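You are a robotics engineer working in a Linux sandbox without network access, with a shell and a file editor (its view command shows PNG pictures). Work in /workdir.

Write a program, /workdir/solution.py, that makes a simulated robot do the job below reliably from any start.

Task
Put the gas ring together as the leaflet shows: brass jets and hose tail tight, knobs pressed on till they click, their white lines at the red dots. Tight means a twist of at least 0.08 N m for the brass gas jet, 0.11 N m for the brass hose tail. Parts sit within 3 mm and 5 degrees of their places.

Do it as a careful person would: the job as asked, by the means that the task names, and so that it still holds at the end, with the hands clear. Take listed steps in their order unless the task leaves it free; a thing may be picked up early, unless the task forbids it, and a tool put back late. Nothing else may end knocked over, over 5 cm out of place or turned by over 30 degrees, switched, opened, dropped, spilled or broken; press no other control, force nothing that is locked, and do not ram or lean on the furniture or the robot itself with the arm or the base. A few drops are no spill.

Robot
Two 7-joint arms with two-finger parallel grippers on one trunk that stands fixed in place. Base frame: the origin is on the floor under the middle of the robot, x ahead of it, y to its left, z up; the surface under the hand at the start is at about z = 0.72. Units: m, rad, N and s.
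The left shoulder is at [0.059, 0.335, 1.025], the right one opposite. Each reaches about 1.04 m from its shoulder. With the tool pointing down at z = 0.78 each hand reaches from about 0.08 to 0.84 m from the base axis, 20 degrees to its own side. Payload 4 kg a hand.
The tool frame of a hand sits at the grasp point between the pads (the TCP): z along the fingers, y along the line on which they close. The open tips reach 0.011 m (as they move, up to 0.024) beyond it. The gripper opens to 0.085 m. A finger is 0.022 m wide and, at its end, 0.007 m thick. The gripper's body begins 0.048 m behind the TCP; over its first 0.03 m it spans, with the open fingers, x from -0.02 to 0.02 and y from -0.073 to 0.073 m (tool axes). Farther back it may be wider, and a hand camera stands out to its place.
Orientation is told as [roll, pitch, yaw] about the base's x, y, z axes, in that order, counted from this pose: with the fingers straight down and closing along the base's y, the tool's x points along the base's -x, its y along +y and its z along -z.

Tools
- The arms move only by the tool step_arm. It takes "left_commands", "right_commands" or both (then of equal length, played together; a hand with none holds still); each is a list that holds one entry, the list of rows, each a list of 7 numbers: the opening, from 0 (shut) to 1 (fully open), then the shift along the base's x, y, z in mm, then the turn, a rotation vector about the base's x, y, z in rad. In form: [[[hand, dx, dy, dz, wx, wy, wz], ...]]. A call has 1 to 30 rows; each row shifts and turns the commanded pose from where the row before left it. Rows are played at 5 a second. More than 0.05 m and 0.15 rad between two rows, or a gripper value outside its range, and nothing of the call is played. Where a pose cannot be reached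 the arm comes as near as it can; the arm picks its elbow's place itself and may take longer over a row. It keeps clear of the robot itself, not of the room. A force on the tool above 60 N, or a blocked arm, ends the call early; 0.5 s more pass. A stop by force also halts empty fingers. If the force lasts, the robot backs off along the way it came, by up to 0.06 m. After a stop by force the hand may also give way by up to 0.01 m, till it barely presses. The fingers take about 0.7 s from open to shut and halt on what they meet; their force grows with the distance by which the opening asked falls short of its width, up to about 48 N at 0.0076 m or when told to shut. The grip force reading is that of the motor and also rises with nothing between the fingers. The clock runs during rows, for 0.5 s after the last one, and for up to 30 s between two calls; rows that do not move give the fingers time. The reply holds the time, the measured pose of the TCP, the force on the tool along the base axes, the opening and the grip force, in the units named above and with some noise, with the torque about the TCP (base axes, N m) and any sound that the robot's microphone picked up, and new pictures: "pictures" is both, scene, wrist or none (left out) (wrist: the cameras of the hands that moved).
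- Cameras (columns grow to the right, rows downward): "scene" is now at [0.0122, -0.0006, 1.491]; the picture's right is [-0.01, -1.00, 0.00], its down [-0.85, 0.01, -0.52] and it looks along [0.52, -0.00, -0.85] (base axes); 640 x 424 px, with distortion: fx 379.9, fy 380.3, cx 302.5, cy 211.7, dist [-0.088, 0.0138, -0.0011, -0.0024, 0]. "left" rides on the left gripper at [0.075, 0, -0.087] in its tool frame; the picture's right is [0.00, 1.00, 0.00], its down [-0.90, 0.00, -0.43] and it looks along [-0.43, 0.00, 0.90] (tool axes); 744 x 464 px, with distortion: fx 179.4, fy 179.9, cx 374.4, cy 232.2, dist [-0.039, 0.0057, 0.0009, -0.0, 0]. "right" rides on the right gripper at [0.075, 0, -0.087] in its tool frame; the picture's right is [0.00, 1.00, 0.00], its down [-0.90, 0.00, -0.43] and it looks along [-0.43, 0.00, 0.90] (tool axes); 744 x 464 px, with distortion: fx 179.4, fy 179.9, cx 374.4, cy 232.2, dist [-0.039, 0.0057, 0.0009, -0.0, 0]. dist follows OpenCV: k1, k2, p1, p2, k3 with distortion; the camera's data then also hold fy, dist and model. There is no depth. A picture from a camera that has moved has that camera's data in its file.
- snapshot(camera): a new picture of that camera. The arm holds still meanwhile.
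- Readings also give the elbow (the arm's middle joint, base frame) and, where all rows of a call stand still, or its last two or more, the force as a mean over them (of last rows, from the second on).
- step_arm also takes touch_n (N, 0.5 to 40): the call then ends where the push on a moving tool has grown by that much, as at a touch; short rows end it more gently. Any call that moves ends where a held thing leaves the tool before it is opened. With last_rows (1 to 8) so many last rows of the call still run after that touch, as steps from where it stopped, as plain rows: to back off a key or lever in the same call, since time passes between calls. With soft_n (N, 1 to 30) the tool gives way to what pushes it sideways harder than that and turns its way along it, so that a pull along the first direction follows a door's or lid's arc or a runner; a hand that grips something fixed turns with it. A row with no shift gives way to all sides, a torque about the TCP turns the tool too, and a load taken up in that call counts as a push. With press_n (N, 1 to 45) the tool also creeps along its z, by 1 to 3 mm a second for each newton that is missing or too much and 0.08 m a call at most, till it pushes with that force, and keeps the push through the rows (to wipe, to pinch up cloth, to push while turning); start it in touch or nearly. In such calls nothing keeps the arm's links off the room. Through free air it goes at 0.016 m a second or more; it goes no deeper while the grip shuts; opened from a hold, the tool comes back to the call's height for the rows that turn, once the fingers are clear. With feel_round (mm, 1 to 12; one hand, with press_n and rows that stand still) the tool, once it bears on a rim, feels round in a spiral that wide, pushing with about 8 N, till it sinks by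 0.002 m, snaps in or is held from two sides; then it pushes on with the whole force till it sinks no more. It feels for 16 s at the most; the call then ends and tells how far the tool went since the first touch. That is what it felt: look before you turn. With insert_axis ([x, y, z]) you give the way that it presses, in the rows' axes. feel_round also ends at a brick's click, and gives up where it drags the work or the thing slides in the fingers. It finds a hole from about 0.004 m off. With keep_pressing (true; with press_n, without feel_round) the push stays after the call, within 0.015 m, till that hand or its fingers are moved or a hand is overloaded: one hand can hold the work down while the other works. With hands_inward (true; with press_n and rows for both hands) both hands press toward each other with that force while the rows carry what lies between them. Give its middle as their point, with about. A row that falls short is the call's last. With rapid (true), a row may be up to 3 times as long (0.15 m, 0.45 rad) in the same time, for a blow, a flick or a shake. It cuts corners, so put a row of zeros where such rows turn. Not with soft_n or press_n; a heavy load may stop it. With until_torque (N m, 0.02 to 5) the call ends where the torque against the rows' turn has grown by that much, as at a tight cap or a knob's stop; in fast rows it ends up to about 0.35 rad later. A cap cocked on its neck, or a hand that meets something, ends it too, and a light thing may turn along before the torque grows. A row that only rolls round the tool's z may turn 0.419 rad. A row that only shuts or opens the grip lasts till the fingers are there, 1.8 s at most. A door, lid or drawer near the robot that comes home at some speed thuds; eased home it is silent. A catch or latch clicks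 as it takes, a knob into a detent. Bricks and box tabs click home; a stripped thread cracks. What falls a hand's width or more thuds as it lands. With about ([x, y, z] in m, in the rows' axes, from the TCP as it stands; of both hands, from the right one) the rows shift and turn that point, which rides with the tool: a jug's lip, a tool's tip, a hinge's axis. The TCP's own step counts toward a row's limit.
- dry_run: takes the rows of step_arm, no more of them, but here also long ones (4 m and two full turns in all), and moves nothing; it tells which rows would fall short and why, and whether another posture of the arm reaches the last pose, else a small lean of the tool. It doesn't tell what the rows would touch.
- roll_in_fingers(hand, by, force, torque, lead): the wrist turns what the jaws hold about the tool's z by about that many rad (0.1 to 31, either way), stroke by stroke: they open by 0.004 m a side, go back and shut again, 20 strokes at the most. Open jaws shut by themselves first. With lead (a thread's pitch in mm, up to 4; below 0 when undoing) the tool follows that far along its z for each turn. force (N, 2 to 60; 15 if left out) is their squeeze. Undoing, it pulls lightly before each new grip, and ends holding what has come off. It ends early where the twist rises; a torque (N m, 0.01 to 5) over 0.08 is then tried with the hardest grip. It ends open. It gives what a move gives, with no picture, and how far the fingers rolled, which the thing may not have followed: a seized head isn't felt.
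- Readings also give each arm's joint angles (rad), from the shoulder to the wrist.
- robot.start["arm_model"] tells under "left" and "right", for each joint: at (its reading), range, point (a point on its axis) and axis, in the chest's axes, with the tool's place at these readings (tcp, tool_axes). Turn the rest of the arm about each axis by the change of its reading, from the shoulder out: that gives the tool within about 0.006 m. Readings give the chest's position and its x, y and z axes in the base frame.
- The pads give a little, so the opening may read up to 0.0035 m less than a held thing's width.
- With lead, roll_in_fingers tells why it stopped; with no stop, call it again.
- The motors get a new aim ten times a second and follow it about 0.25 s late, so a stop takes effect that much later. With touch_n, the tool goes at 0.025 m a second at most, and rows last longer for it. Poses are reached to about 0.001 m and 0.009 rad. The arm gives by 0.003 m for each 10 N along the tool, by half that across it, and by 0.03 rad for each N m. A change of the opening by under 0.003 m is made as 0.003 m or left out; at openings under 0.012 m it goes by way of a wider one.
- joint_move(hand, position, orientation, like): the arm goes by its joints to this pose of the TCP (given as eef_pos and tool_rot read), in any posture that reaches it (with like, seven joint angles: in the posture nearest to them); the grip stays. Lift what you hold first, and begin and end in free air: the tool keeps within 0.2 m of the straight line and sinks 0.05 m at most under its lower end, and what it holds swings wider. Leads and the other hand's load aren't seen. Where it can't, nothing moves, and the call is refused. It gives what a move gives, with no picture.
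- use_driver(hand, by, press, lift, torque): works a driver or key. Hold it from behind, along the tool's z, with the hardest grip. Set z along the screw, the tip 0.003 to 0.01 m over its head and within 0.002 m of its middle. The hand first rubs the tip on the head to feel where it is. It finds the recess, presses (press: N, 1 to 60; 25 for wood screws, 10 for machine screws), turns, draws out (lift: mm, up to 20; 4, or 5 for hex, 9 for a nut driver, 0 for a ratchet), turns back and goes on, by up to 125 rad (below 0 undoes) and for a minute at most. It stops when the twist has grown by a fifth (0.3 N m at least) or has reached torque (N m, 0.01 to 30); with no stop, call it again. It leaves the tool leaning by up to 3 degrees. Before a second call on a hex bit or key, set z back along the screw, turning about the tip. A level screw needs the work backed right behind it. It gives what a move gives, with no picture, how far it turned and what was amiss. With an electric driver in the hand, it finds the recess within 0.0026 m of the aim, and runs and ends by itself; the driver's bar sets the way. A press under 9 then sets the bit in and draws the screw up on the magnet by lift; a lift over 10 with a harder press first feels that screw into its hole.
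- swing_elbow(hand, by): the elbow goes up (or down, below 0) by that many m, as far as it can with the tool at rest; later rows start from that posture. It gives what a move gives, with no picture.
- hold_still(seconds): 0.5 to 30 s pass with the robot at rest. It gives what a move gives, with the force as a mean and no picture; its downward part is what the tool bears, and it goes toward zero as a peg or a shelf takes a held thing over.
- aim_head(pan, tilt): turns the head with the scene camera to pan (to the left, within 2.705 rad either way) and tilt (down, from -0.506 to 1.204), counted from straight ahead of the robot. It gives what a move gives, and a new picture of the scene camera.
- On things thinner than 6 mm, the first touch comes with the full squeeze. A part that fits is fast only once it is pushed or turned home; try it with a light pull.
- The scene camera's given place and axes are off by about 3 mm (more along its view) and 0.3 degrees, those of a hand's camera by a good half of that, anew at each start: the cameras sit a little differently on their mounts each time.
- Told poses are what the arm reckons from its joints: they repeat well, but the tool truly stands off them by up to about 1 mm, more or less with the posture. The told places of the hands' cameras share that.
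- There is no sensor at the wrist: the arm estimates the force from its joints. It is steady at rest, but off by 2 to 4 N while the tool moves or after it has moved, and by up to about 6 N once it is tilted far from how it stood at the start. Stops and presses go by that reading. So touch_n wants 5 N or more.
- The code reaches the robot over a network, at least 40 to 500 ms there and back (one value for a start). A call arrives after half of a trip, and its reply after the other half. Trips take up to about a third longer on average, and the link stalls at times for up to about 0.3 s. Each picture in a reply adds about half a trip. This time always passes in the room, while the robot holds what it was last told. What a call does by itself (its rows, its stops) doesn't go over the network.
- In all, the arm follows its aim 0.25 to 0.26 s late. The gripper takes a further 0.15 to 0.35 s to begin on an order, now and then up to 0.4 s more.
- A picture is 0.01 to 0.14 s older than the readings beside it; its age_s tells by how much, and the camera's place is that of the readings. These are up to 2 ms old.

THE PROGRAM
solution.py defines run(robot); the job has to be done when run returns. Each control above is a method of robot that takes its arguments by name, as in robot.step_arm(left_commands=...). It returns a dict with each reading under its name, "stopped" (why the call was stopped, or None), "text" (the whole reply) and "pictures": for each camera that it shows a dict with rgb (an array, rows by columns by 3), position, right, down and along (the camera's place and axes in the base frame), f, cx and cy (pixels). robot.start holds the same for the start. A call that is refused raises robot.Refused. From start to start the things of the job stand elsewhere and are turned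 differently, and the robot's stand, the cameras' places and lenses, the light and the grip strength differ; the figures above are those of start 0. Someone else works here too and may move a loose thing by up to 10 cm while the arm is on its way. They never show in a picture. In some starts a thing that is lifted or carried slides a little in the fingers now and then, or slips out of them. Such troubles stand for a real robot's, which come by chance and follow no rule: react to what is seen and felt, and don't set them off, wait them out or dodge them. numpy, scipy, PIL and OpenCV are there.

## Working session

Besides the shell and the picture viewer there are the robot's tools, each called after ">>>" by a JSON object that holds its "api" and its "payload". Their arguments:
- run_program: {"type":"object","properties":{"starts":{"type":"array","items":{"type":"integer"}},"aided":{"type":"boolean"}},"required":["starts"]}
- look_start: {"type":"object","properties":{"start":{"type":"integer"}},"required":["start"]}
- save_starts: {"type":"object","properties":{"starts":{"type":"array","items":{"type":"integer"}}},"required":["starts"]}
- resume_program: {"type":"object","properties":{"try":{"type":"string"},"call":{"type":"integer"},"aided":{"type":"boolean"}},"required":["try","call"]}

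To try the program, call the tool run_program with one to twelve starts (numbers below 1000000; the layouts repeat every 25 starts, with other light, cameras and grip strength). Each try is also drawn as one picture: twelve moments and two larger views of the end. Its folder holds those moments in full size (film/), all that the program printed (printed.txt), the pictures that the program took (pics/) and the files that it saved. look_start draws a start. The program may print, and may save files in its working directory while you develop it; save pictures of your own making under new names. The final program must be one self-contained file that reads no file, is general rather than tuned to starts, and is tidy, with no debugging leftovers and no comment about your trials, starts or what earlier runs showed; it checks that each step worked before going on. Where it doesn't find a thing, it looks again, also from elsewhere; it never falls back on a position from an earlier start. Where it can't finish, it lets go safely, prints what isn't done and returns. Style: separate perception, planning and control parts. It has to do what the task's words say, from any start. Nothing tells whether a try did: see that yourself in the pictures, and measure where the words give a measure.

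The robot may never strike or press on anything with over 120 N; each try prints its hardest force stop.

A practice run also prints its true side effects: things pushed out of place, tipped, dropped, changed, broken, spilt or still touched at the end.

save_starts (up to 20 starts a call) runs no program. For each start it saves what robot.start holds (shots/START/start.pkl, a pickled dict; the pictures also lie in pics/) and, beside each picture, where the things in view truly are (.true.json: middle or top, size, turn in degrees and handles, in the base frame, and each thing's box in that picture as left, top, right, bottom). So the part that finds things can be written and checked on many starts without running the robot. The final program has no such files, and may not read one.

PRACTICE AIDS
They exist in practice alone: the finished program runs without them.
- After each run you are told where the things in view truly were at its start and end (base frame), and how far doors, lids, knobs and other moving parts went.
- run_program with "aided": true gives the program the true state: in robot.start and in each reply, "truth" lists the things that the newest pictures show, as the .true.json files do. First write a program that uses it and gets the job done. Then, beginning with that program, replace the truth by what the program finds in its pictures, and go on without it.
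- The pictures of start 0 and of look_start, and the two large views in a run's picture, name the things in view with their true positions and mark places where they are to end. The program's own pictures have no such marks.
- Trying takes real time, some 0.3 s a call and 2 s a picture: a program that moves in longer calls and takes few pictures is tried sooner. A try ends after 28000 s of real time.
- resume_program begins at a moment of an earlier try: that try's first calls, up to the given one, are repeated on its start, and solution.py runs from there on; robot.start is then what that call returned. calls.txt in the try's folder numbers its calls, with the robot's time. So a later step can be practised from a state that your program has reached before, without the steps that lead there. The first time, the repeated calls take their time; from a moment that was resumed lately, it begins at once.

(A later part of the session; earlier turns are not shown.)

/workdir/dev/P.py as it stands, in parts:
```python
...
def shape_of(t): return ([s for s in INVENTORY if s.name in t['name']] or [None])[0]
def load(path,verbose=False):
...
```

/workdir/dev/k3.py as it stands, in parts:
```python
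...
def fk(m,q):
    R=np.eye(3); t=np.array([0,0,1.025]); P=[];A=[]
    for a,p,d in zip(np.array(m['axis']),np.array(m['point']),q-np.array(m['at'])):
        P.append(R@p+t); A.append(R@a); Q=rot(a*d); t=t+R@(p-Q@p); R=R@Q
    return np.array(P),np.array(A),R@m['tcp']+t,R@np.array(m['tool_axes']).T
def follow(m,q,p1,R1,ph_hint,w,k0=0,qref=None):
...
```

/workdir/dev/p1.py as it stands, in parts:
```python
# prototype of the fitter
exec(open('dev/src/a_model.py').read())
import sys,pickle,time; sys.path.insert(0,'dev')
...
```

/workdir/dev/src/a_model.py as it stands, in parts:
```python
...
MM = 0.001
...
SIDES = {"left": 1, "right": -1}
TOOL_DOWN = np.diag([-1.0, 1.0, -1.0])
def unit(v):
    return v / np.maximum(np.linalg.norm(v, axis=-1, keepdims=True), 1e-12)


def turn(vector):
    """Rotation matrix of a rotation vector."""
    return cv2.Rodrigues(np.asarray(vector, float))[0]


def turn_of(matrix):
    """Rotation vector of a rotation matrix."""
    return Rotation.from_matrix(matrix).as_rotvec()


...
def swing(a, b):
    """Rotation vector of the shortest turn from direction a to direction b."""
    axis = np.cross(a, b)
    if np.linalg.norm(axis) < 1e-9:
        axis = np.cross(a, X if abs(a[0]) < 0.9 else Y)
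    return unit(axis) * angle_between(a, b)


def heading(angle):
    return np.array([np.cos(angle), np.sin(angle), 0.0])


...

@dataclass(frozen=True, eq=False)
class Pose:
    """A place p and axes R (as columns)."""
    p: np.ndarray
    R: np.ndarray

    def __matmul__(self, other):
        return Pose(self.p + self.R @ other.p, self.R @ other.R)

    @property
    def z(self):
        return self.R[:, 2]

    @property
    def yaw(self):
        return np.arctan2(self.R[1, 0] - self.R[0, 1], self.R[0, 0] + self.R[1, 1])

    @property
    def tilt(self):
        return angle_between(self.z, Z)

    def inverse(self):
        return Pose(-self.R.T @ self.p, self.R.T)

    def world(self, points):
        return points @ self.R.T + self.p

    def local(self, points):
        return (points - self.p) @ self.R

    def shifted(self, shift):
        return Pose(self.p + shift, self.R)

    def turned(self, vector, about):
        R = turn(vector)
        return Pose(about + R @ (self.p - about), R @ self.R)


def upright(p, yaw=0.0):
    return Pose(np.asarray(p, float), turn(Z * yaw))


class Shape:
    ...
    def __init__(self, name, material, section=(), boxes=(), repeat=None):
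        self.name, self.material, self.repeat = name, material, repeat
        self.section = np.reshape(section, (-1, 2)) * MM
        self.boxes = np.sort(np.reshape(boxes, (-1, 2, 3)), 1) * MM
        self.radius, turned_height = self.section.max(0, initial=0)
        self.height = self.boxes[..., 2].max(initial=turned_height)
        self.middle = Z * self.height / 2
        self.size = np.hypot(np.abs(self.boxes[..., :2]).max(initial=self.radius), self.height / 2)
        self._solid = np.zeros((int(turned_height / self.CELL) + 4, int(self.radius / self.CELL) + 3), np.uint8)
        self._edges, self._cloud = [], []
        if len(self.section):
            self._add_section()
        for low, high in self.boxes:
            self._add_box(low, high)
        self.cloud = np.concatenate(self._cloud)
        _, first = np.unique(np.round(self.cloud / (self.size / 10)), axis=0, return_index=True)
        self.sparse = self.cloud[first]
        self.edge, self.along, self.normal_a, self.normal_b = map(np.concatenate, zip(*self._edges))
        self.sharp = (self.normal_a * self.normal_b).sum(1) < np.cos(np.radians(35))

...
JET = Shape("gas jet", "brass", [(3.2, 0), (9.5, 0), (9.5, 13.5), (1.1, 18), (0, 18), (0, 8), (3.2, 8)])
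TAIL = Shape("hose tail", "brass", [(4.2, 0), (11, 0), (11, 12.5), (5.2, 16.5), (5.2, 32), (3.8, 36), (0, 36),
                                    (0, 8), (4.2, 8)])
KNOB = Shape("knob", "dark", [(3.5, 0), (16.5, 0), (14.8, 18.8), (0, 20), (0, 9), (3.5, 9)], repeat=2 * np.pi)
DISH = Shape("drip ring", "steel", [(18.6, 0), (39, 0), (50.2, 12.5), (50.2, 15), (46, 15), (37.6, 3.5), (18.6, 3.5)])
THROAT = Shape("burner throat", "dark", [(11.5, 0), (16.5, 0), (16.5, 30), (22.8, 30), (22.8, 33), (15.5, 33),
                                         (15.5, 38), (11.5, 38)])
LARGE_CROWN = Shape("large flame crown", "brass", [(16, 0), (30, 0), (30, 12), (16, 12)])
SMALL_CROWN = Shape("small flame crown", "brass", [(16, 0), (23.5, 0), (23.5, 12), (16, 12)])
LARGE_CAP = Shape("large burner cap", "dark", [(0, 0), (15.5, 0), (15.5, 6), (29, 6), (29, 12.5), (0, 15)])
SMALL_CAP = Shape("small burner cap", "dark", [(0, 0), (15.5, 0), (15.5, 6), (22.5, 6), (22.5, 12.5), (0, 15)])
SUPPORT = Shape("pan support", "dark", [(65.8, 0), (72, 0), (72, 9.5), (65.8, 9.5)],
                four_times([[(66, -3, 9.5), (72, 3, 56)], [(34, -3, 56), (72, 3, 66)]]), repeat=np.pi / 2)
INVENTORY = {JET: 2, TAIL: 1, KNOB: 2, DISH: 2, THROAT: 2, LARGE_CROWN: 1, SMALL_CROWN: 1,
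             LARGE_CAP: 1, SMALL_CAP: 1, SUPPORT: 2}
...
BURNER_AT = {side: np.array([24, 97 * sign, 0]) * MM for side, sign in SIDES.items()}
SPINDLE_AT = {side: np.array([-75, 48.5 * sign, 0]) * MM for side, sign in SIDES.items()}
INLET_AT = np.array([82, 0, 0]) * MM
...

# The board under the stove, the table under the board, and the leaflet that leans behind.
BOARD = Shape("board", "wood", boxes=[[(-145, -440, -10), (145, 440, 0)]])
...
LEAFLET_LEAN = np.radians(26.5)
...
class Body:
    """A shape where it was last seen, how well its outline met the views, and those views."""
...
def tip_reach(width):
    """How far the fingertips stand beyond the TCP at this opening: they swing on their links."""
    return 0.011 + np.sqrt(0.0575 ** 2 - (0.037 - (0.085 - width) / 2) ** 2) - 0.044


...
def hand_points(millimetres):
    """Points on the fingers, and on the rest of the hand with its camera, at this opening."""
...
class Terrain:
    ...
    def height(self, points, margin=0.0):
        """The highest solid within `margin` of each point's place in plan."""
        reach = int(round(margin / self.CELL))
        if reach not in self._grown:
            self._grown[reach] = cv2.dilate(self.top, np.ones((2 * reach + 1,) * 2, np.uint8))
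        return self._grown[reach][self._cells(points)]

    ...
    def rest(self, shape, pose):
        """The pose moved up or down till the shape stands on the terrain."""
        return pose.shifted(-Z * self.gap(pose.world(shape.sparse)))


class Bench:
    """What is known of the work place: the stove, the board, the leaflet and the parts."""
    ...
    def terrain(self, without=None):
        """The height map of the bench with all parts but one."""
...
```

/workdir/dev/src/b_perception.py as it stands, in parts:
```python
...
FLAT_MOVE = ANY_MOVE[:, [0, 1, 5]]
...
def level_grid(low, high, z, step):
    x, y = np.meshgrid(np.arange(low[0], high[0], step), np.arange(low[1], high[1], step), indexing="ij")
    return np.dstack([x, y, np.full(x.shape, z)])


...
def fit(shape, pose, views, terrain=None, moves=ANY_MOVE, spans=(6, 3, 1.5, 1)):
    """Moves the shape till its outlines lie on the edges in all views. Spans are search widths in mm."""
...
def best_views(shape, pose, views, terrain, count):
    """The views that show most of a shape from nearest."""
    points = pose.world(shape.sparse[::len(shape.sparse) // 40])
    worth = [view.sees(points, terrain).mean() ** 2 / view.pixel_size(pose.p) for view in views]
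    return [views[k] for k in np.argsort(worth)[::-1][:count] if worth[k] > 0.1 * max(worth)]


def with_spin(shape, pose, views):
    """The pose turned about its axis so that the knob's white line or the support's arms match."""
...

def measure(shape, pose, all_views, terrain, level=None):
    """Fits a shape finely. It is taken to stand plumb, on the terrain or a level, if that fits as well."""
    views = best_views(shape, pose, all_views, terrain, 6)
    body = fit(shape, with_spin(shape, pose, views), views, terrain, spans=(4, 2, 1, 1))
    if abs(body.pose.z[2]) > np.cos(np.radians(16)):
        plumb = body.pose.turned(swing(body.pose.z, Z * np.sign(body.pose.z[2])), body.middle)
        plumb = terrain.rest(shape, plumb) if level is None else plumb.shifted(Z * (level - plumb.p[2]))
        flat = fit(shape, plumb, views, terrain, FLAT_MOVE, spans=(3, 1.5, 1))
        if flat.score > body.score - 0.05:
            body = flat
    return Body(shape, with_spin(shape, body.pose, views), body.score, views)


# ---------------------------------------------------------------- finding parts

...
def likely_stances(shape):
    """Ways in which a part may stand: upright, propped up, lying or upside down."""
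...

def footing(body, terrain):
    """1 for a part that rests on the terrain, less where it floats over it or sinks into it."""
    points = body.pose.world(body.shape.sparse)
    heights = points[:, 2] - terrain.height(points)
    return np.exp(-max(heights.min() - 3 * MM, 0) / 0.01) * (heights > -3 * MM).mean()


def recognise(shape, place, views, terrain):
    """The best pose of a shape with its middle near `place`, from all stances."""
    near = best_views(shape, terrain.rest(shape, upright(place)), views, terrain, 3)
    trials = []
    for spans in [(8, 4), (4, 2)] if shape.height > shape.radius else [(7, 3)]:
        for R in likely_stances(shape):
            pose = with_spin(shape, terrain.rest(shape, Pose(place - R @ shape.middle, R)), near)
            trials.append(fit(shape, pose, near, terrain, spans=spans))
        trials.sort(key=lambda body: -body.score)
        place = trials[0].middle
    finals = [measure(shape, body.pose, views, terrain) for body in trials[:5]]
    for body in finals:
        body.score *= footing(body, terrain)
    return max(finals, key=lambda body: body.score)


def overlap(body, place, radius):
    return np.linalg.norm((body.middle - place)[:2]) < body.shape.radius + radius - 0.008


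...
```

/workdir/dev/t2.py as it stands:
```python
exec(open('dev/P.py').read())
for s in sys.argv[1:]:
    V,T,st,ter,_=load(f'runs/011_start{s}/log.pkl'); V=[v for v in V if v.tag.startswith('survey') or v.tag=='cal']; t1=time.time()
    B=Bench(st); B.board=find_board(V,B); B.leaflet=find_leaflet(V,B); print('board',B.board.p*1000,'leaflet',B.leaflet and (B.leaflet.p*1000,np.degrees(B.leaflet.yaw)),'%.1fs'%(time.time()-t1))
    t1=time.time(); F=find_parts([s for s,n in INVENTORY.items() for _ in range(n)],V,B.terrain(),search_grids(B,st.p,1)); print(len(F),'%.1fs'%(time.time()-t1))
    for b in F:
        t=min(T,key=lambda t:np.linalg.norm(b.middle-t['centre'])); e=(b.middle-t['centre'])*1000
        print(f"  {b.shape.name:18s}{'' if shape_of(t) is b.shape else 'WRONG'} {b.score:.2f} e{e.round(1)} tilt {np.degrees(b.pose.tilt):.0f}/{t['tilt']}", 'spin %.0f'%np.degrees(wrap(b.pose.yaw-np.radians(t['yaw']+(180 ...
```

View /workdir/dev/v/a.png

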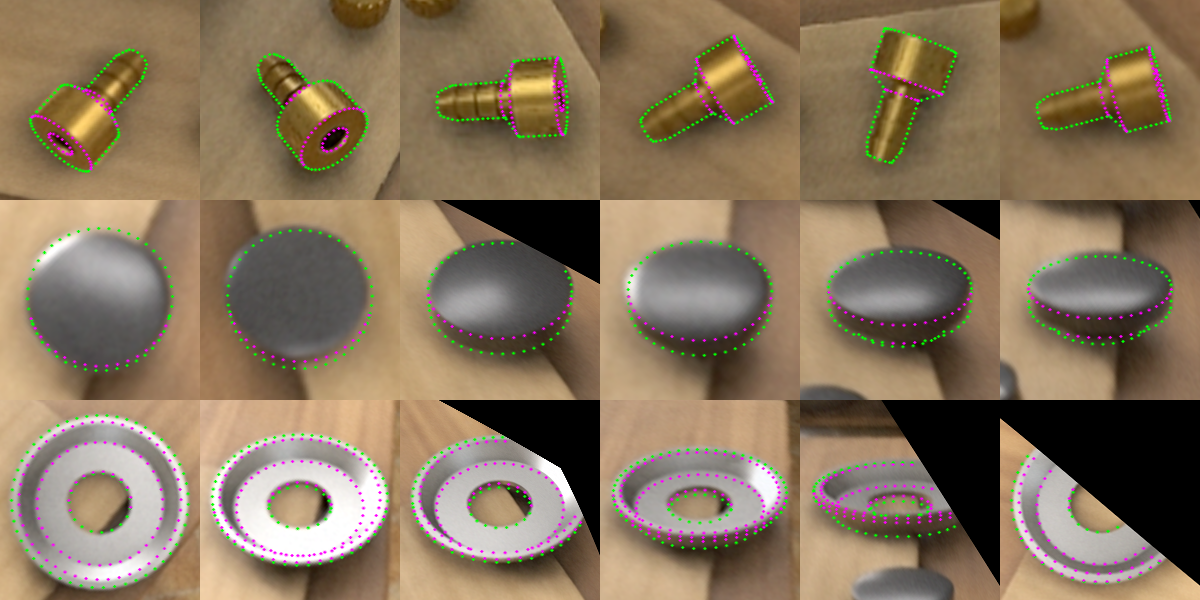

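```bash
cd /workdir && python - <<'E'
b=open('dev/src/b_perception.py').read()
i=b.index('def footing('); j=b.index('def recognise(')
b=b[:i]+b[j:]
i=b.index('def measure('); j=b.index('# ---------------------------------------------------------------- finding parts')
b=b[:i]+'''def footing(body, terrain):
    """1 for a part that rests on the terrain, less where it floats over it or sinks into it."""
    points = body.pose.world(body.shape.sparse)
    heights = points[:, 2] - terrain.height(points)
    return np.exp(-max(heights.min() - 2 * MM, 0) / 0.006) * (heights > -3 * MM).mean()


def measure(shape, pose, all_views, terrain, level=None):
    """Fits a shape finely. It is taken to stand plumb, on the terrain or a level, if that fits nearly as well."""
    views = best_views(shape, pose, all_views, terrain, 6)
    body = fit(shape, with_spin(shape, pose, views), views, terrain, spans=(4, 2, 1, 1))
    if level is None:
        body.score *= footing(body, terrain)
    if abs(body.pose.z[2]) > np.cos(np.radians(16)):
        plumb = body.pose.turned(swing(body.pose.z, Z * np.sign(body.pose.z[2])), body.middle)
        plumb = terrain.rest(shape, plumb) if level is None else plumb.shifted(Z * (level - plumb.p[2]))
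        flat = fit(shape, plumb, views, terrain, FLAT_MOVE, spans=(3, 1.5, 1))
        if flat.score > body.score - 0.08:
            body = flat
    return Body(shape, with_spin(shape, body.pose, views), body.score, views)


'''+b[j:]
i=b.index('def recognise('); j=b.index('def overlap(')
b=b[:i]+'''def recognise(shape, place, views, terrain):
    """The best pose of a shape with its bulk near `place`, from all stances."""
    near = best_views(shape, terrain.rest(shape, upright(place)), views, terrain, 3)
    bulk, trials = shape.cloud.mean(0), []
    for spans in [(8, 4), (4, 2)] if shape.height > shape.radius else [(7, 3)]:
        for R in likely_stances(shape):
            pose = with_spin(shape, terrain.rest(shape, Pose(place - R @ bulk, R)), near)
            trials.append(fit(shape, pose, near, terrain, spans=spans))
        trials.sort(key=lambda body: -body.score)
        place = trials[0].pose.world(bulk)
    return max((measure(shape, body.pose, views, terrain) for body in trials[:5]), key=lambda body: body.score)


'''+b[j:]
open('dev/src/b_perception.py','w').write(b)
E
sed -i 's/^        print(f"  {b.shape.name/        if np.abs(e).max()>1.2 or abs(np.degrees(b.pose.tilt)-t["tilt"])>2 or b.score<.56: print(f"  {b.shape.name/' dev/t2.py; python dev/t2.py 0 4 17 19
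```

```text
board [655.55  42.83 730.22] leaflet (array([937.55, 115.83, 721.22]), np.float64(-3.0000000000000004)) 0.5s
15 23.1s
board [655.38 -56.52 729.88] leaflet (array([913.38, -94.52, 720.88]), np.float64(0.0)) 0.4s
15 20.7s
board [655.5   43.16 730.12] leaflet (array([916.5 , -36.84, 721.12]), np.float64(10.500000000000002)) 0.5s
15 23.1s
  small burner cap   0.60 e[-1.5  0.9  0.8] tilt 32/32 
  gas jet            0.60 e[ 0.6 -0.2 -0.4] tilt 16/90 
board [655.06  42.67 730.38] leaflet (array([937.06,  22.67, 721.38]), np.float64(7.499999999999999)) 0.5s
15 23.8s
  drip ring          0.53 e[-0.1 -0.5  0.9] tilt 0/0 
  burner throat      0.60 e[-1.3  0.6  0.4] tilt 0/0 
  small burner cap   0.53 e[ 0.  -1.2  0.9] tilt 0/0 
```

```bash
cd /workdir && python - <<'E'
b=open('dev/src/b_perception.py').read()
i=b.index('def footing('); j=b.index('def measure(')
b=b[:i]+'''def footing(body, terrain):
    """1 for a part at rest on the terrain; less where it is sunk in, or would fall or rock lower."""
    bulk = body.pose.world(body.shape.bulk)
    rocked = [body.pose.turned(heading(k * np.pi / 4) * tilt, bulk) for k in range(8) for tilt in (0, 0.12, 0.25)]
    points = np.array([pose.world(body.shape.sparse) for pose in rocked])
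    heights = points[..., 2] - terrain.height(points)
    return np.exp(-max(heights.min(1).max() - 1.5 * MM, 0) / 0.008) * (heights[0] > -3 * MM).mean()


'''+b[j:]
i=b.index('def recognise('); j=b.index('def overlap(')
b=b[:i]+'''def recognise(shape, place, views, terrain):
    """The best pose of a shape with its bulk near `place`, from all stances."""
    near = best_views(shape, terrain.rest(shape, upright(place)), views, terrain, 3)
    trials, distinct = [], []
    for spans in [(8, 4), (4, 2)] if shape.height > shape.radius else [(7, 3)]:
        for R in likely_stances(shape):
            pose = with_spin(shape, terrain.rest(shape, Pose(place - R @ shape.bulk, R)), near)
            trials.append(fit(shape, pose, near, terrain, spans=spans))
        trials.sort(key=lambda body: -body.score)
        place = trials[0].pose.world(shape.bulk)
    for body in trials:
        if all(np.linalg.norm(body.pose.z - other.z) > 0.3 or np.linalg.norm(body.pose.p - other.p) > 0.006
               for other in distinct):
            distinct.append(body.pose)
    return max((measure(shape, pose, views, terrain) for pose in distinct[:6]), key=lambda body: body.score)


'''+b[j:]
open('dev/src/b_perception.py','w').write(b)
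a=open('dev/src/a_model.py').read()
a=a.replace('''        self.sparse = self.cloud[first]
''','''        self.sparse, self.bulk = self.cloud[first], self.cloud.mean(0)
''')
open('dev/src/a_model.py','w').write(a)
E
python dev/t2.py 0 4 17 19; python - <<'E'
exec(open('/workdir/dev/P.py').read())
for s in INVENTORY: print(s.name,len(s.cloud),len(s.sparse),len(s.edge),s.bulk*1000)
E
```

```text
board [655.55  42.83 730.22] leaflet (array([937.55, 115.83, 721.22]), np.float64(-3.0000000000000004)) 0.6s
15 22.4s
board [655.38 -56.52 729.88] leaflet (array([913.38, -94.52, 720.88]), np.float64(0.0)) 0.6s
15 21.7s
board [655.5   43.16 730.12] leaflet (array([916.5 , -36.84, 721.12]), np.float64(10.500000000000002)) 0.5s
15 21.7s
  small burner cap   0.60 e[-1.4  0.9  0.8] tilt 32/32 
board [655.06  42.67 730.38] leaflet (array([937.06,  22.67, 721.38]), np.float64(7.499999999999999)) 0.5s
15 20.5s
  drip ring          0.53 e[-0.1 -0.4  0.9] tilt 0/0 
  small burner cap   0.53 e[ 0.  -1.2  0.9] tilt 0/0 
gas jet 1197 813 946 [-0.    0.    7.61]
hose tail 1991 604 1672 [-0.    0.   12.97]
knob 2495 1046 580 [-0.    0.    8.88]
drip ring 12194 778 509 [-0.   -0.    6.42]
burner throat 6360 1208 970 [-0.    0.   21.95]
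large flame crown 5085 844 312 [-0.  0.  6.]
small flame crown 3420 920 384 [-0.  0.  6.]
large burner cap 4983 858 312 [-0.    0.    8.28]
small burner cap 3469 851 386 [-0.  -0.   7.7]
pan support 16513 304 710 [ 0.   -0.   21.73]
```

```bash
cd /workdir
cat > dev/src/c_planning.py <<'E'


# ======================================================================================
# Planning
# ======================================================================================

ROW_SHIFT, ROW_TURN = 0.04, 0.14
BACK_OFF = 0.06
TRAVEL_GAP = 0.02
MAX_TOOL_TILT = np.radians(63)
MAX_SEATING_LEAN = np.radians(39)
SPIN_STEP = np.radians(15)
# The widest round part of each shape: its diameter and the heights between which it lies, in mm.
GRIP_BANDS = {JET: (19, 0, 13.5), TAIL: (22, 0, 12.5), KNOB: (33, 0, 16), THROAT: (45.6, 30, 33),
              LARGE_CROWN: (60, 0, 12), SMALL_CROWN: (47, 0, 12), LARGE_CAP: (58, 6, 12.5), SMALL_CAP: (45, 6, 12.5)}
LYING_TILT = {JET: np.radians(90), TAIL: np.radians(106), KNOB: np.radians(92), THROAT: np.radians(80)}


# ---------------------------------------------------------------- the arms

class Chain:
    """The joints and links of one arm."""

    def __init__(self, model, chest):
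        self.rest, self.range = np.array(model["at"]), np.array(model["range"])
        self.points, self.axes = chest.world(np.array(model["point"])), np.array(model["axis"]) @ chest.R.T
        self.tool = chest @ Pose(np.array(model["tcp"]), np.array(model["tool_axes"]).T)
        self.shoulder = self.points[1]
        self.upper, self.fore, self.hand = np.linalg.norm(np.diff([*self.points[1::2], self.tool.p], axis=0), axis=1)

    def forward(self, joints):
        """A point and the axis of each joint, and the tool's pose."""
        frame, points, axes = upright(np.zeros(3)), [], []
        for point, axis, angle in zip(self.points, self.axes, joints - self.rest):
            points.append(frame.world(point))
            axes.append(frame.R @ axis)
            R = turn(axis * angle)
            frame = frame @ Pose(point - R @ point, R)
        return np.array(points), np.array(axes), frame @ self.tool

    def span(self, p, R):
        """How far the wrist is from the shoulder with the tool at these poses."""
        return np.linalg.norm(p - self.hand * R[..., 2] - self.shoulder, axis=-1)

    def strain(self, p, R):
        """A cost for holding the tool at each of these poses, elbow up; infinite where the arm can't."""
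        z, span = R[..., 2], self.span(p, R)
        way = unit(p - self.hand * z - self.shoulder)
        slope = np.arccos(np.clip((self.fore ** 2 + span ** 2 - self.upper ** 2) / (2 * self.fore * span), -1, 1))
        forearm = np.cos(slope)[..., None] * way - np.sin(slope)[..., None] * unit(Z - way * way[..., 2:])
        hinge = unit(np.cross(z, forearm))
        bend, roll, tilt = np.arccos(np.clip([(forearm * z).sum(-1), (hinge * R[..., 1]).sum(-1), -z[..., 2]], -1, 1))
        excess = [(span - 0.675) / 0.035, (0.42 - span) / 0.08, (0.65 - bend) / 0.25, (roll - 2.4) / 0.4, tilt / 0.6]
        able = (span > 0.32) & (span < 0.715) & (bend > 0.3) & (bend < 1.95) & (tilt < MAX_TOOL_TILT)
        return np.where(able, (np.clip(excess, 0, None) ** 2).sum(0) + 0.03 * roll ** 2, np.inf)


@dataclass(eq=False)
class Posture:
    """An arm as it stands, or as it would stand after some rows."""
    chain: Chain
    joints: np.ndarray
    tool: Pose
    wall_y: float = np.inf

    def after(self, rows):
        """Follows the rows with the least joint motion, as the arm does; None where it can't."""
        joints, (low, high) = self.joints, self.chain.range.T
        low, high = np.minimum(low + 0.12, joints - 0.02), np.maximum(high - 0.12, joints + 0.02)
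        wall_y = max(self.wall_y - 0.085, self.chain.forward(joints)[0][3:, 1].max() + 0.003)
        for pose in rows + rows[-1:]:
            points, axes, tool = self.chain.forward(joints)
            jacobian = np.vstack([np.cross(axes, tool.p - points).T, axes.T])
            miss = np.concatenate([pose.p - tool.p, turn_of(pose.R @ tool.R.T)])
            step = jacobian.T @ np.linalg.solve(jacobian @ jacobian.T + 1e-7 * np.eye(6), miss)
            joints = joints + step
            within_range = (joints > low).all() and (joints < high).all()
            regular = np.abs(step).max() < 0.55 and joints[3] > 0.3 and abs(joints[5]) > 0.22
            if not (within_range and regular and points[3:, 1].max() < wall_y and points[4:, 0].min() > 0.18):
                return None
        return Posture(self.chain, joints, rows[-1], self.wall_y)


# ---------------------------------------------------------------- routes

def between(start, end, step=ROW_SHIFT, long_way=False):
    """Rows from one pose to another: the tool's z swings the shortest way while the tool rolls round it."""
    lean = swing(start.z, end.z)
    roll = Pose(start.p, (turn(lean) @ start.R).T @ end.R).yaw
    roll -= long_way * np.copysign(2 * np.pi, roll)
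    count = int(max(np.linalg.norm(end.p - start.p) / step, np.hypot(np.linalg.norm(lean), roll) / ROW_TURN)) + 1
    return [Pose(start.p + share * (end.p - start.p), turn(lean * share) @ start.R @ turn(Z * roll * share))
            for share in np.arange(1, count + 1) / count]


def backed_off(tool, by=BACK_OFF):
    return tool.shifted(-by * tool.z)


def moving_points(load=None):
    """Points of the hand, open or shut, and of a body that it holds (posed in the tool's frame)."""
    points = [hand_points(0)[0][::3], hand_points(85)[0][::3], hand_points(85)[1]]
    return np.concatenate(points + ([load.pose.world(load.shape.sparse)] if load else []))


def lifted_clear(tool, points, terrain):
    return tool.shifted(Z * max(TRAVEL_GAP - terrain.gap(tool.world(points), TRAVEL_GAP), 0))


def route(posture, goal, terrain, load=None):
    """Rows to a goal that pass just high enough over everything, and the posture there; or None."""
    points, start = moving_points(load), posture.tool
    for long_way in (False, True):
        way = [start] + between(start, goal, long_way=long_way)
        height = max(pose.p[2] + TRAVEL_GAP - terrain.gap(pose.world(points), TRAVEL_GAP) for pose in way)
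        way = [pose.shifted(Z * max(height - pose.p[2], 0)) for pose in way]
        rise = between(start, way[0]) if height > start.p[2] else []
        sink = between(way[-1], goal) if height > goal.p[2] else []
        rows = rise + way[1:] + sink
        end = posture.after(rows)
        if end:
            return rows, end
    return None


def reach_in(posture, tool, terrain):
    """The posture after a route to behind a tool pose and the way in along the fingers; or None."""
    way = route(posture, backed_off(tool), terrain)
    return way and way[1].after(between(backed_off(tool), tool))


def viewpoint(chain, point, offset, yaw, terrain, lean=0.0, aside=0.0):
    """The tool pose that has a point at an offset in its frame, leaning outward as far as reach needs."""
    outward = turn(Z * aside) @ unit((point - chain.shoulder) * (1, 1, 0))
    for angle in np.arange(lean, np.radians(50), np.radians(3)):
        R = turn(np.cross(outward, Z) * angle) @ turn(Z * yaw) @ TOOL_DOWN
        pose = lifted_clear(Pose(point - R @ offset, R), moving_points(), terrain)
        if chain.span(pose.p, pose.R) < 0.7:
            break
    return pose


def viewpoints(posture, point, offsets, terrain):
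    """Poses for looking at a point from several offsets, with the hand turned as little as may be."""
    present = Pose(posture.tool.p, posture.tool.R @ TOOL_DOWN).yaw
    for change in sorted(np.radians(np.arange(-150, 181, 30)), key=abs):
        poses = [viewpoint(posture.chain, point, offset, present + change, terrain) for offset in offsets]
        poses.sort(key=lambda pose: np.linalg.norm(pose.p - posture.tool.p))
        way = (None, posture)
        for pose in poses:
            way = way and route(way[1], pose, terrain)
        if way:
            return poses
    return []


# ---------------------------------------------------------------- grips

def pinch(tips, R, width):
    """The tool's pose with the middle of its fingertips at a point."""
    return Pose(tips - tip_reach(width) * R[:, 2], R)


def grips_across(width, low, high):
    """Grips across a round part, leaning about the closing line: (tool, lean, cost)."""
    line = np.linspace(low, high, 25)[:, None] * Z
    leans = {sign * lean for lean in (0, 10, 19, 28, 38, 46, 54, 64, 76, 90, 106, 122, 135, 150, 165) for sign in (1, -1)}
    for lean, depth, aside in itertools.product(np.radians(sorted(leans | {180})), (0, 1.5, 3, 4.5, 6.5, 9),
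                                                (-6, -3, 0, 3, 6)):
        R = turn(Y * lean) @ TOOL_DOWN
        tool = pinch(line.mean(0) + R @ (aside, 0, depth) * MM, R, width)
        x, _, z = tool.local(line).T
        covered = ((np.abs(x) < 0.0095) & (z < tip_reach(width) - MM)).mean() * (high - low)
        short = 1 - min(covered / min(high - low, 0.009), 1)
        if short < 0.6:
            yield tool, abs(lean), 3 * short + 0.03 * abs(aside) + 0.25 * np.exp(-depth / 3)


def grips_on_wall():
    """The drip ring is too wide for the hand: it is taken by its sloping wall."""
    for roll in (np.pi / 2, -np.pi / 2):
        yield pinch(np.array([45.3, 0, 11.3]) * MM, turn(Y * np.radians(38)) @ turn(Z * roll) @ TOOL_DOWN, 0.006), 0, 0


def grips_on_arm():
    """The pan support is taken by one of its arms."""
    for lean, roll in itertools.product(np.radians([0, 10, -10, 19, -19, 28, -28, 38, -38]), (0, np.pi)):
        R = turn(Y * lean) @ turn(Z * roll) @ TOOL_DOWN
        yield pinch(np.array([50, 0, 61]) * MM + 0.011 * R[:, 2], R, 0.006), abs(lean), 0


class Grips:
    """All the ways to hold a shape: kinds of grip, each at a number of spins round the shape's axis."""

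    def __init__(self, shape):
        self.spins = np.arange(0, 2 * np.pi - 0.01, np.pi / 2 if shape is SUPPORT else SPIN_STEP)
        self.brush = 0.0
        if shape is DISH:
            kinds, self.width, self.opening, self.release = grips_on_wall(), 0.006, 0.017, 0.013
            self.brush = 0.005
        elif shape is SUPPORT:
            kinds, self.width, self.opening, self.release = grips_on_arm(), 0.006, 0.022, 0.016
        else:
            self.width, low, high = np.array(GRIP_BANDS[shape]) * MM
            kinds, self.opening, self.release = grips_across(self.width, low, high), self.width + 0.013, self.width + 0.009
        self.tools, leans, costs = zip(*kinds)
        self.leans, self.own_costs = np.array(leans), np.array(costs)[:, None]
        spun = np.array([turn(Z * spin) for spin in self.spins])
        self.p = np.array([spun @ tool.p for tool in self.tools])
        self.R = np.array([spun @ tool.R for tool in self.tools])

    def tool(self, kind, spin):
        """The tool's pose in the shape's frame."""
        return Pose(self.p[kind, spin], self.R[kind, spin])

    def costs(self, pose, chain, terrain, kinds, opening):
        """What each grip of these kinds costs at this pose; infinite without reach or room for the hand."""
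        p, R = pose.world(self.p), pose.R @ self.R
        cost = np.where(kinds[:, None], chain.strain(p, R), np.inf)
        shut, (spread, hand) = hand_points(round(self.width / MM))[0], hand_points(round(opening / MM))
        for points, margin, least, plenty in ((shut[shut[:, 2] > shut[:, 2].max() - 0.007], 0, 0.0007, 0.003),
                                              (hand, 0.006, 0.003, 0.012), (spread, 0.003, 0.0007, 0.002)):
            k = np.isfinite(cost)
            gap = terrain.gap(p[k][:, None] + points @ R[k].transpose(0, 2, 1), margin)
            cost[k] += np.where(gap + self.brush > least, np.clip((plenty - gap) / plenty, 0, 2) ** 2 * 1.5, np.inf)
        return cost


grips_of = functools.cache(Grips)


def cheapest(costs):
    """The indices of the finite costs, lowest first."""
    finite = np.flatnonzero(np.isfinite(costs))
    return zip(*np.unravel_index(finite[np.argsort(costs.flat[finite])], costs.shape))


# ---------------------------------------------------------------- moving parts

@dataclass(eq=False)
class Move:
    """An arm takes a part with the tool at `hold` in the part's frame, and sets it down at `goal`."""
    side: str
    hold: Pose
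    goal: Pose
    to_seat: bool


def free_spots(shape, bench, terrain):
    """Level places with room round them, on the stove's top or on the board; the handiest first."""
    corner = BOARD.boxes[0, 1]
    spots = level_grid(bench.board.p - corner, bench.board.p + corner, 0, 0.01).reshape(-1, 3)
    level = spots[:, 2] = terrain.height(spots)
    ring = np.array([heading(angle) for angle in np.radians(np.arange(0, 360, 30))]) * (shape.size + 0.006)
    usable = np.minimum(np.abs(level - bench.board.p[2]), np.abs(level - bench.stove.p[2])) < MM
    usable &= (terrain.height(spots[:, None] + ring).min(1) > level - MM)
    usable &= terrain.height(spots, shape.size + 0.006) < level + MM
    crowding = sum(terrain.height(spots, shape.size + room) - level for room in (0.02, 0.04))
    cost = np.where(usable, 2 * crowding + np.linalg.norm(spots - bench.stove.world(-0.07 * X), axis=1), np.inf)
    chosen = []
    for k in cheapest(cost):
        if len(chosen) < 5 and all(np.linalg.norm(spots[k] - spot) > 0.06 for spot in chosen):
            chosen.append(spots[k])
    return chosen


def stages(body, bench, terrain):
    """Poses in which to set a part down on the way: upright if may be, else lying with its top to the robot."""
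    shape, spots = body.shape, free_spots(body.shape, bench, terrain)
    yield from (upright(spot) for spot in spots if np.linalg.norm(spot - body.pose.p) > 0.03 or body.pose.tilt > 0.3)
    if shape in LYING_TILT:
        for spot, way in itertools.product(spots[:3], np.radians([180, 140, 220, 100, 260])):
            R = turn(np.cross(Z, heading(way)) * LYING_TILT[shape])
            yield terrain.rest(shape, Pose(spot - R @ shape.middle, R))


def held_above(goal, load, terrain):
    """The tool's pose with its load straight over a goal and clear of everything."""
    return lifted_clear(goal @ load.pose.inverse(), moving_points(load), terrain)


def can_carry(posture, load, goal, terrain):
    """Whether the arm, just having gripped, can take its load to the goal and draw back."""
    lifted = lifted_clear(posture.tool, moving_points(load), terrain)
    above, tool = held_above(goal, load, terrain), goal @ load.pose.inverse()
    posture = posture.after(between(posture.tool, lifted))
    way = posture and route(posture, above, terrain, load)
    return bool(way and way[1].after(between(above, tool) + between(tool, backed_off(tool))))


def plan_move(body, seat, postures, bench):
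    """The best move of a part to its seat or, if no grip suits both ends, to a stage on the way; or None."""
    shape, grips, terrain = body.shape, grips_of(body.shape), bench.terrain(without=body)
    sides, every_kind = list(postures), np.ones(len(grips.leans), bool)
    picks = [grips.costs(body.pose, postures[side].chain, terrain, every_kind, grips.opening) for side in sides]
    reached = {}
    for goal in itertools.chain([seat], stages(body, bench, terrain)):
        kinds = grips.leans < MAX_SEATING_LEAN if goal is seat else every_kind
        places = [grips.costs(goal, postures[side].chain, terrain, kinds & np.isfinite(pick).any(1), grips.release)
                  for side, pick in zip(sides, picks)]
        costs = (grips.own_costs + picks)[..., None] + np.array(places)[:, :, None]
        if goal is seat and shape.repeat == 2 * np.pi:
            costs[..., ~np.eye(len(grips.spins), dtype=bool)] = np.inf
        tried = set()
        for arm, kind, spin, end_spin in cheapest(costs):
            hold = grips.tool(kind, spin)
            key = (arm, hold.R.round(2).tobytes())
            if key not in reached:
                reached[key] = reach_in(postures[sides[arm]], body.pose @ hold, terrain)
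            if reached[key] and (key, end_spin) not in tried and len(tried) < 30:
                tried.add((key, end_spin))
                end = goal @ upright(np.zeros(3), grips.spins[end_spin] - grips.spins[spin])
                if can_carry(reached[key], Body(shape, hold.inverse()), end, terrain):
                    return Move(sides[arm], hold, end, goal is seat)
    return None


# ---------------------------------------------------------------- screwing and pressing

@dataclass(eq=False)
class Stroke:
    """An arm holds a threaded part with the tool at `start` and turns it clockwise by `angle`."""
    side: str
    start: Pose
    angle: float


def arc(start, centre, angle, sink=0.0):
    """Rows that turn the tool round the vertical through a centre while it sinks."""
    count = int(abs(angle) / ROW_TURN) + 1
    return [start.turned(Z * angle * share, centre).shifted(-Z * sink * share) for share in np.arange(1, count + 1) / count]


def plan_stroke(shape, seat, postures, terrain):
    """The longest easy stroke round a seat. Far out the tool leans, and sweeps a cone; or None."""
    grips, sides, lengths = grips_of(shape), list(postures), (3, 4, 6, 8, 10, 12)
    costs = np.array([grips.own_costs + grips.costs(seat, postures[side].chain, terrain, grips.leans < MAX_SEATING_LEAN,
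                                                    grips.opening) for side in sides])
    costs = np.array([np.max([np.roll(costs, k, 2) for k in range(length + 1)], 0) + 8 / length for length in lengths])
    for length, arm, kind, spin in itertools.islice(cheapest(costs), 200):
        start, angle = seat @ grips.tool(kind, spin), lengths[length] * SPIN_STEP
        posture = reach_in(postures[sides[arm]], start, terrain)
        if posture and posture.after(arc(start, seat.p, -angle)):
            return Stroke(sides[arm], start, angle)
    return None


def plan_press(point, posture, terrain):
    """The tool's pose with its shut fingertips straight down on a point; or None."""
    tools = [pinch(point, turn(Z * yaw) @ TOOL_DOWN, 0) for yaw in np.arange(0, 2 * np.pi, SPIN_STEP)]
    costs = np.array([posture.chain.strain(tool.p, tool.R) + 0.3 * np.linalg.norm(turn_of(tool.R @ posture.tool.R.T))
                      for tool in tools])
    return next((tools[k] for k, in cheapest(costs) if reach_in(posture, tools[k], terrain)), None)
E
python - <<'E'
a=open('/workdir/dev/src/a_model.py').read()
a=a.replace('''# The board under the stove,''','''

@dataclass(frozen=True, eq=False)
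class Seat:
    """Where a part belongs: its foot's place and its spin on the stove. It sits `proud` of that
    till it is screwed down with at least `twist` (N m) or, without a twist, pressed home."""
    name: str
    shape: Shape
    at: np.ndarray
    spin: float = 0.0
    proud: float = 0.0
    twist: float = 0.0

    def pose(self, stove, lift=0.0):
        return stove @ upright(self.at + Z * lift, self.spin)


def on_both(shapes, places, height, **details):
    return [Seat(f"{side} {shape.name}", shape, places[side] + Z * height * MM, **details)
            for side, shape in zip(SIDES, shapes)]


# The leaflet's steps in their order.
SEATS = [Seat("hose tail", TAIL, INLET_AT + Z * 5 * MM, proud=3 * MM, twist=0.11),
         *on_both((JET, JET), BURNER_AT, 14, proud=3 * MM, twist=0.08),
         *on_both((KNOB, KNOB), SPINDLE_AT, 4, spin=np.pi / 2, proud=3 * MM),
         *on_both((DISH, DISH), BURNER_AT, 0),
         *on_both((THROAT, THROAT), BURNER_AT, 4),
         *on_both((LARGE_CROWN, SMALL_CROWN), BURNER_AT, 37),
         *on_both((LARGE_CAP, SMALL_CAP), BURNER_AT, 43),
         *on_both((SUPPORT, SUPPORT), BURNER_AT, 0, spin=np.pi / 4)]

# The board under the stove,''')
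open('/workdir/dev/src/a_model.py','w').write(a)
E
cat > dev/t6.py <<'E'
# offline planning on true layouts
exec(open('dev/P.py').read())
import json
def layout(s):
    seen={}
    for c in ('scene','left','right'):
        for t in json.load(open(f'shots/{s}/pics/000_{c}.true.json'))['things']: seen[(t['name'],tuple(t['centre']))]=t
    ys=[t['centre'][1] for t in seen.values() if 'table gas' in t['name']] or [.143]
    B=Bench(upright([.693,ys[0],.772])); B.leaflet=upright([.89,ys[0],.72])@Pose(np.zeros(3),turn(Y*LEAFLET_LEAN)); g=B.terrain()
    for t in seen.values():
        sh=shape_of(t)
        if not sh: continue
        c=np.array(t['centre']); tl=np.radians(t['tilt']); yaw=np.radians(t['yaw']+{KNOB:180,SUPPORT:45}.get(sh,0))
        if tl>1: R=turn(np.cross(Z,heading(np.radians(t['yaw'])))*tl)
        else: R=max((turn(np.cross(Z,heading(a))*tl)@turn(Z*yaw) for a in np.arange(72)*np.pi/36),key=lambda R:g.gap(Pose(c-R@sh.middle,R).world(sh.sparse)))
        p=Pose(c-R@sh.middle,R); B.loose.append(Body(sh,g.rest(sh,p) if tl==0 else p))
    return B
def postures(s,B):
    st=pickle.load(open(f'shots/{s}/start.pkl','rb')); P={}
    for h,sg in SIDES.items():
        ch=Chain(st['arm_model'][h],upright(st['chest position'])); q=np.array([-.1,.3,-.25,1.8,.1,1.1,2.4]) if h=='left' else np.array([-.6,.4,-.9,1.8,.3,1.1,2.4]); p=Posture(ch,q,ch.forward(q)[2])
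        p=p.after(between(p.tool,Pose(np.array([.42,sg*.33+B.stove.p[1]/2,.98]),turn(Z*sg*1.6)@TOOL_DOWN))); p.wall_y=B.wall_y; P[h]=p
    return P
def tiltof(t): return round(np.degrees(np.arccos(-t.z[2])))
if __name__=='__main__':
  for s in map(int,sys.argv[1:]):
    B=layout(s); P=postures(s,B); out=[]; t0=time.time()
    for seat in SEATS:
        goal=seat.pose(B.stove,seat.proud); c=[b for b in B.loose if b.shape is seat.shape]
        if not c: out.append(seat.shape.name+' absent'); continue
        b=max(c,key=lambda b:b.pose.p[1]); o=seat.shape.name.split()[-1]+':'
        for k in range(5):
            m=plan_move(b,goal,P,B)
            if not m: o+='FAIL'; break
            o+=f"{m.side[0]}{tiltof(b.pose@m.hold)}>{tiltof(m.goal@m.hold)}"+('' if m.to_seat else f"@{(B.stove.local(m.goal.p)*1000).round().astype(int).tolist()}T{np.degrees(m.goal.tilt):.0f},"); b.pose=m.goal
            if m.to_seat: break
        if seat.twist:
            k=plan_stroke(seat.shape,seat.pose(B.stove),P,B.terrain(b)); o+=' ~'+(f"{k.side[0]}{tiltof(k.start)}/{np.degrees(k.angle):.0f}" if k else 'FAIL')
        b.pose=seat.pose(B.stove); B.loose.remove(b); B.fitted.append(b); out.append(o)
    print(s,'%.0fs'%(time.time()-t0),' | '.join(out),flush=True)
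E
python dev/t6.py 0 1 4 17 18 19
```

```text
0 3s tail:r43>38 ~l28/90 | jet:l0>0 ~l0/180 | jet:r10>10 ~r10/90 | knob:l0>0 | knob:l0>0 | ring:l38>38 | ring:l38>38 | throat:l19>19 | throat:r19>19 | crown:l0>0 | crown:l19>19 | cap:l0>0 | cap:r10>10 | support:l0>0 | support:r8>0
1 3s tail:r1>14@[-56, 0, 14]T106,l0>0@[-56, 0, 14]T106,l0>0@[-56, 0, 14]T106,l0>0@[-56, 0, 14]T106,l0>0@[-56, 0, 14]T106, ~l28/90 | jet:l0>0 ~l0/180 | jet:r10>10 ~r10/90 | knob:l0>0 | knob:r0>0 | ring:l38>38 | ring:l38>38 | throat:l19>19 | throat:r19>19 | crown:r28>28 | crown:l19>19 | cap:l0>0 | cap:r10>10 | support:l8>10 | support:r0>0
4 3s tail:l23>0@[-56, 0, 14]T106,r0>0@[-56, 0, 14]T106,r0>0@[-56, 0, 14]T106,r0>0@[-56, 0, 14]T106,r0>0@[-56, 0, 14]T106, ~r28/90 | jet:l10>10 ~l19/120 | jet:r0>0 ~r0/180 | knob:r19>10 | knob:r0>0 | ring:r38>38 | ring:r38>38 | throat:l19>19 | throat:r19>19 | crown:r19>19 | crown:l28>28 | cap:l10>10 | cap:r3>28@[-73, 0, 0]T0,r0>0 | support:l0>0 | support:r8>0
17 3s tail:r2>14@[-56, 0, 14]T106,l0>0@[-56, 0, 14]T106,l0>0@[-56, 0, 14]T106,l0>0@[-56, 0, 14]T106,l0>0@[-56, 0, 14]T106, ~l28/90 | jet:r14>0@[-64, 0, 9]T90,r62>28 ~l0/180 | jet:r10>10 ~r10/90 | knob:l0>0 | knob:l14>19 | ring:l38>38 | ring:r25>38 | throat:l19>19 | throat:r42>38 | crown:r28>28 | crown:l19>19 | cap:l0>0 | cap:l23>10 | support:l11>10 | support:r0>0
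18 2s tail:l10>10 ~l19/90 | jet:l0>0 ~l0/180 | jet:l10>10 ~l19/120 | knob:l19>19 | knob:l0>0 | ring:l38>38 | ring:l38>38 | throat:l10>10 | throat:r19>19 | crown:l19>19 | crown:l10>10 | cap:l0>0 | cap:l10>10 | support:l6>10 | support:r10>10
19 4s tail:l7>0@[-56, 0, 14]T106,l0>0@[-56, 0, 14]T106,l0>0@[-56, 0, 14]T106,l0>0@[-56, 0, 14]T106,l0>0@[-56, 0, 14]T106, ~l28/90 | jet:l0>0 ~l0/180 | jet:l58>32@[-66, 6, 9]T90,l52>38 ~r10/90 | knob:l0>0 | knob:r0>0 | ring:l38>38 | ring:l38>38 | throat:l19>19 | throat:r19>19 | crown:r28>28 | crown:l19>19 | cap:l3>28@[-73, 260, -42]T0,l0>0 | cap:r10>10 | support:l0>0 | support:r0>0
```

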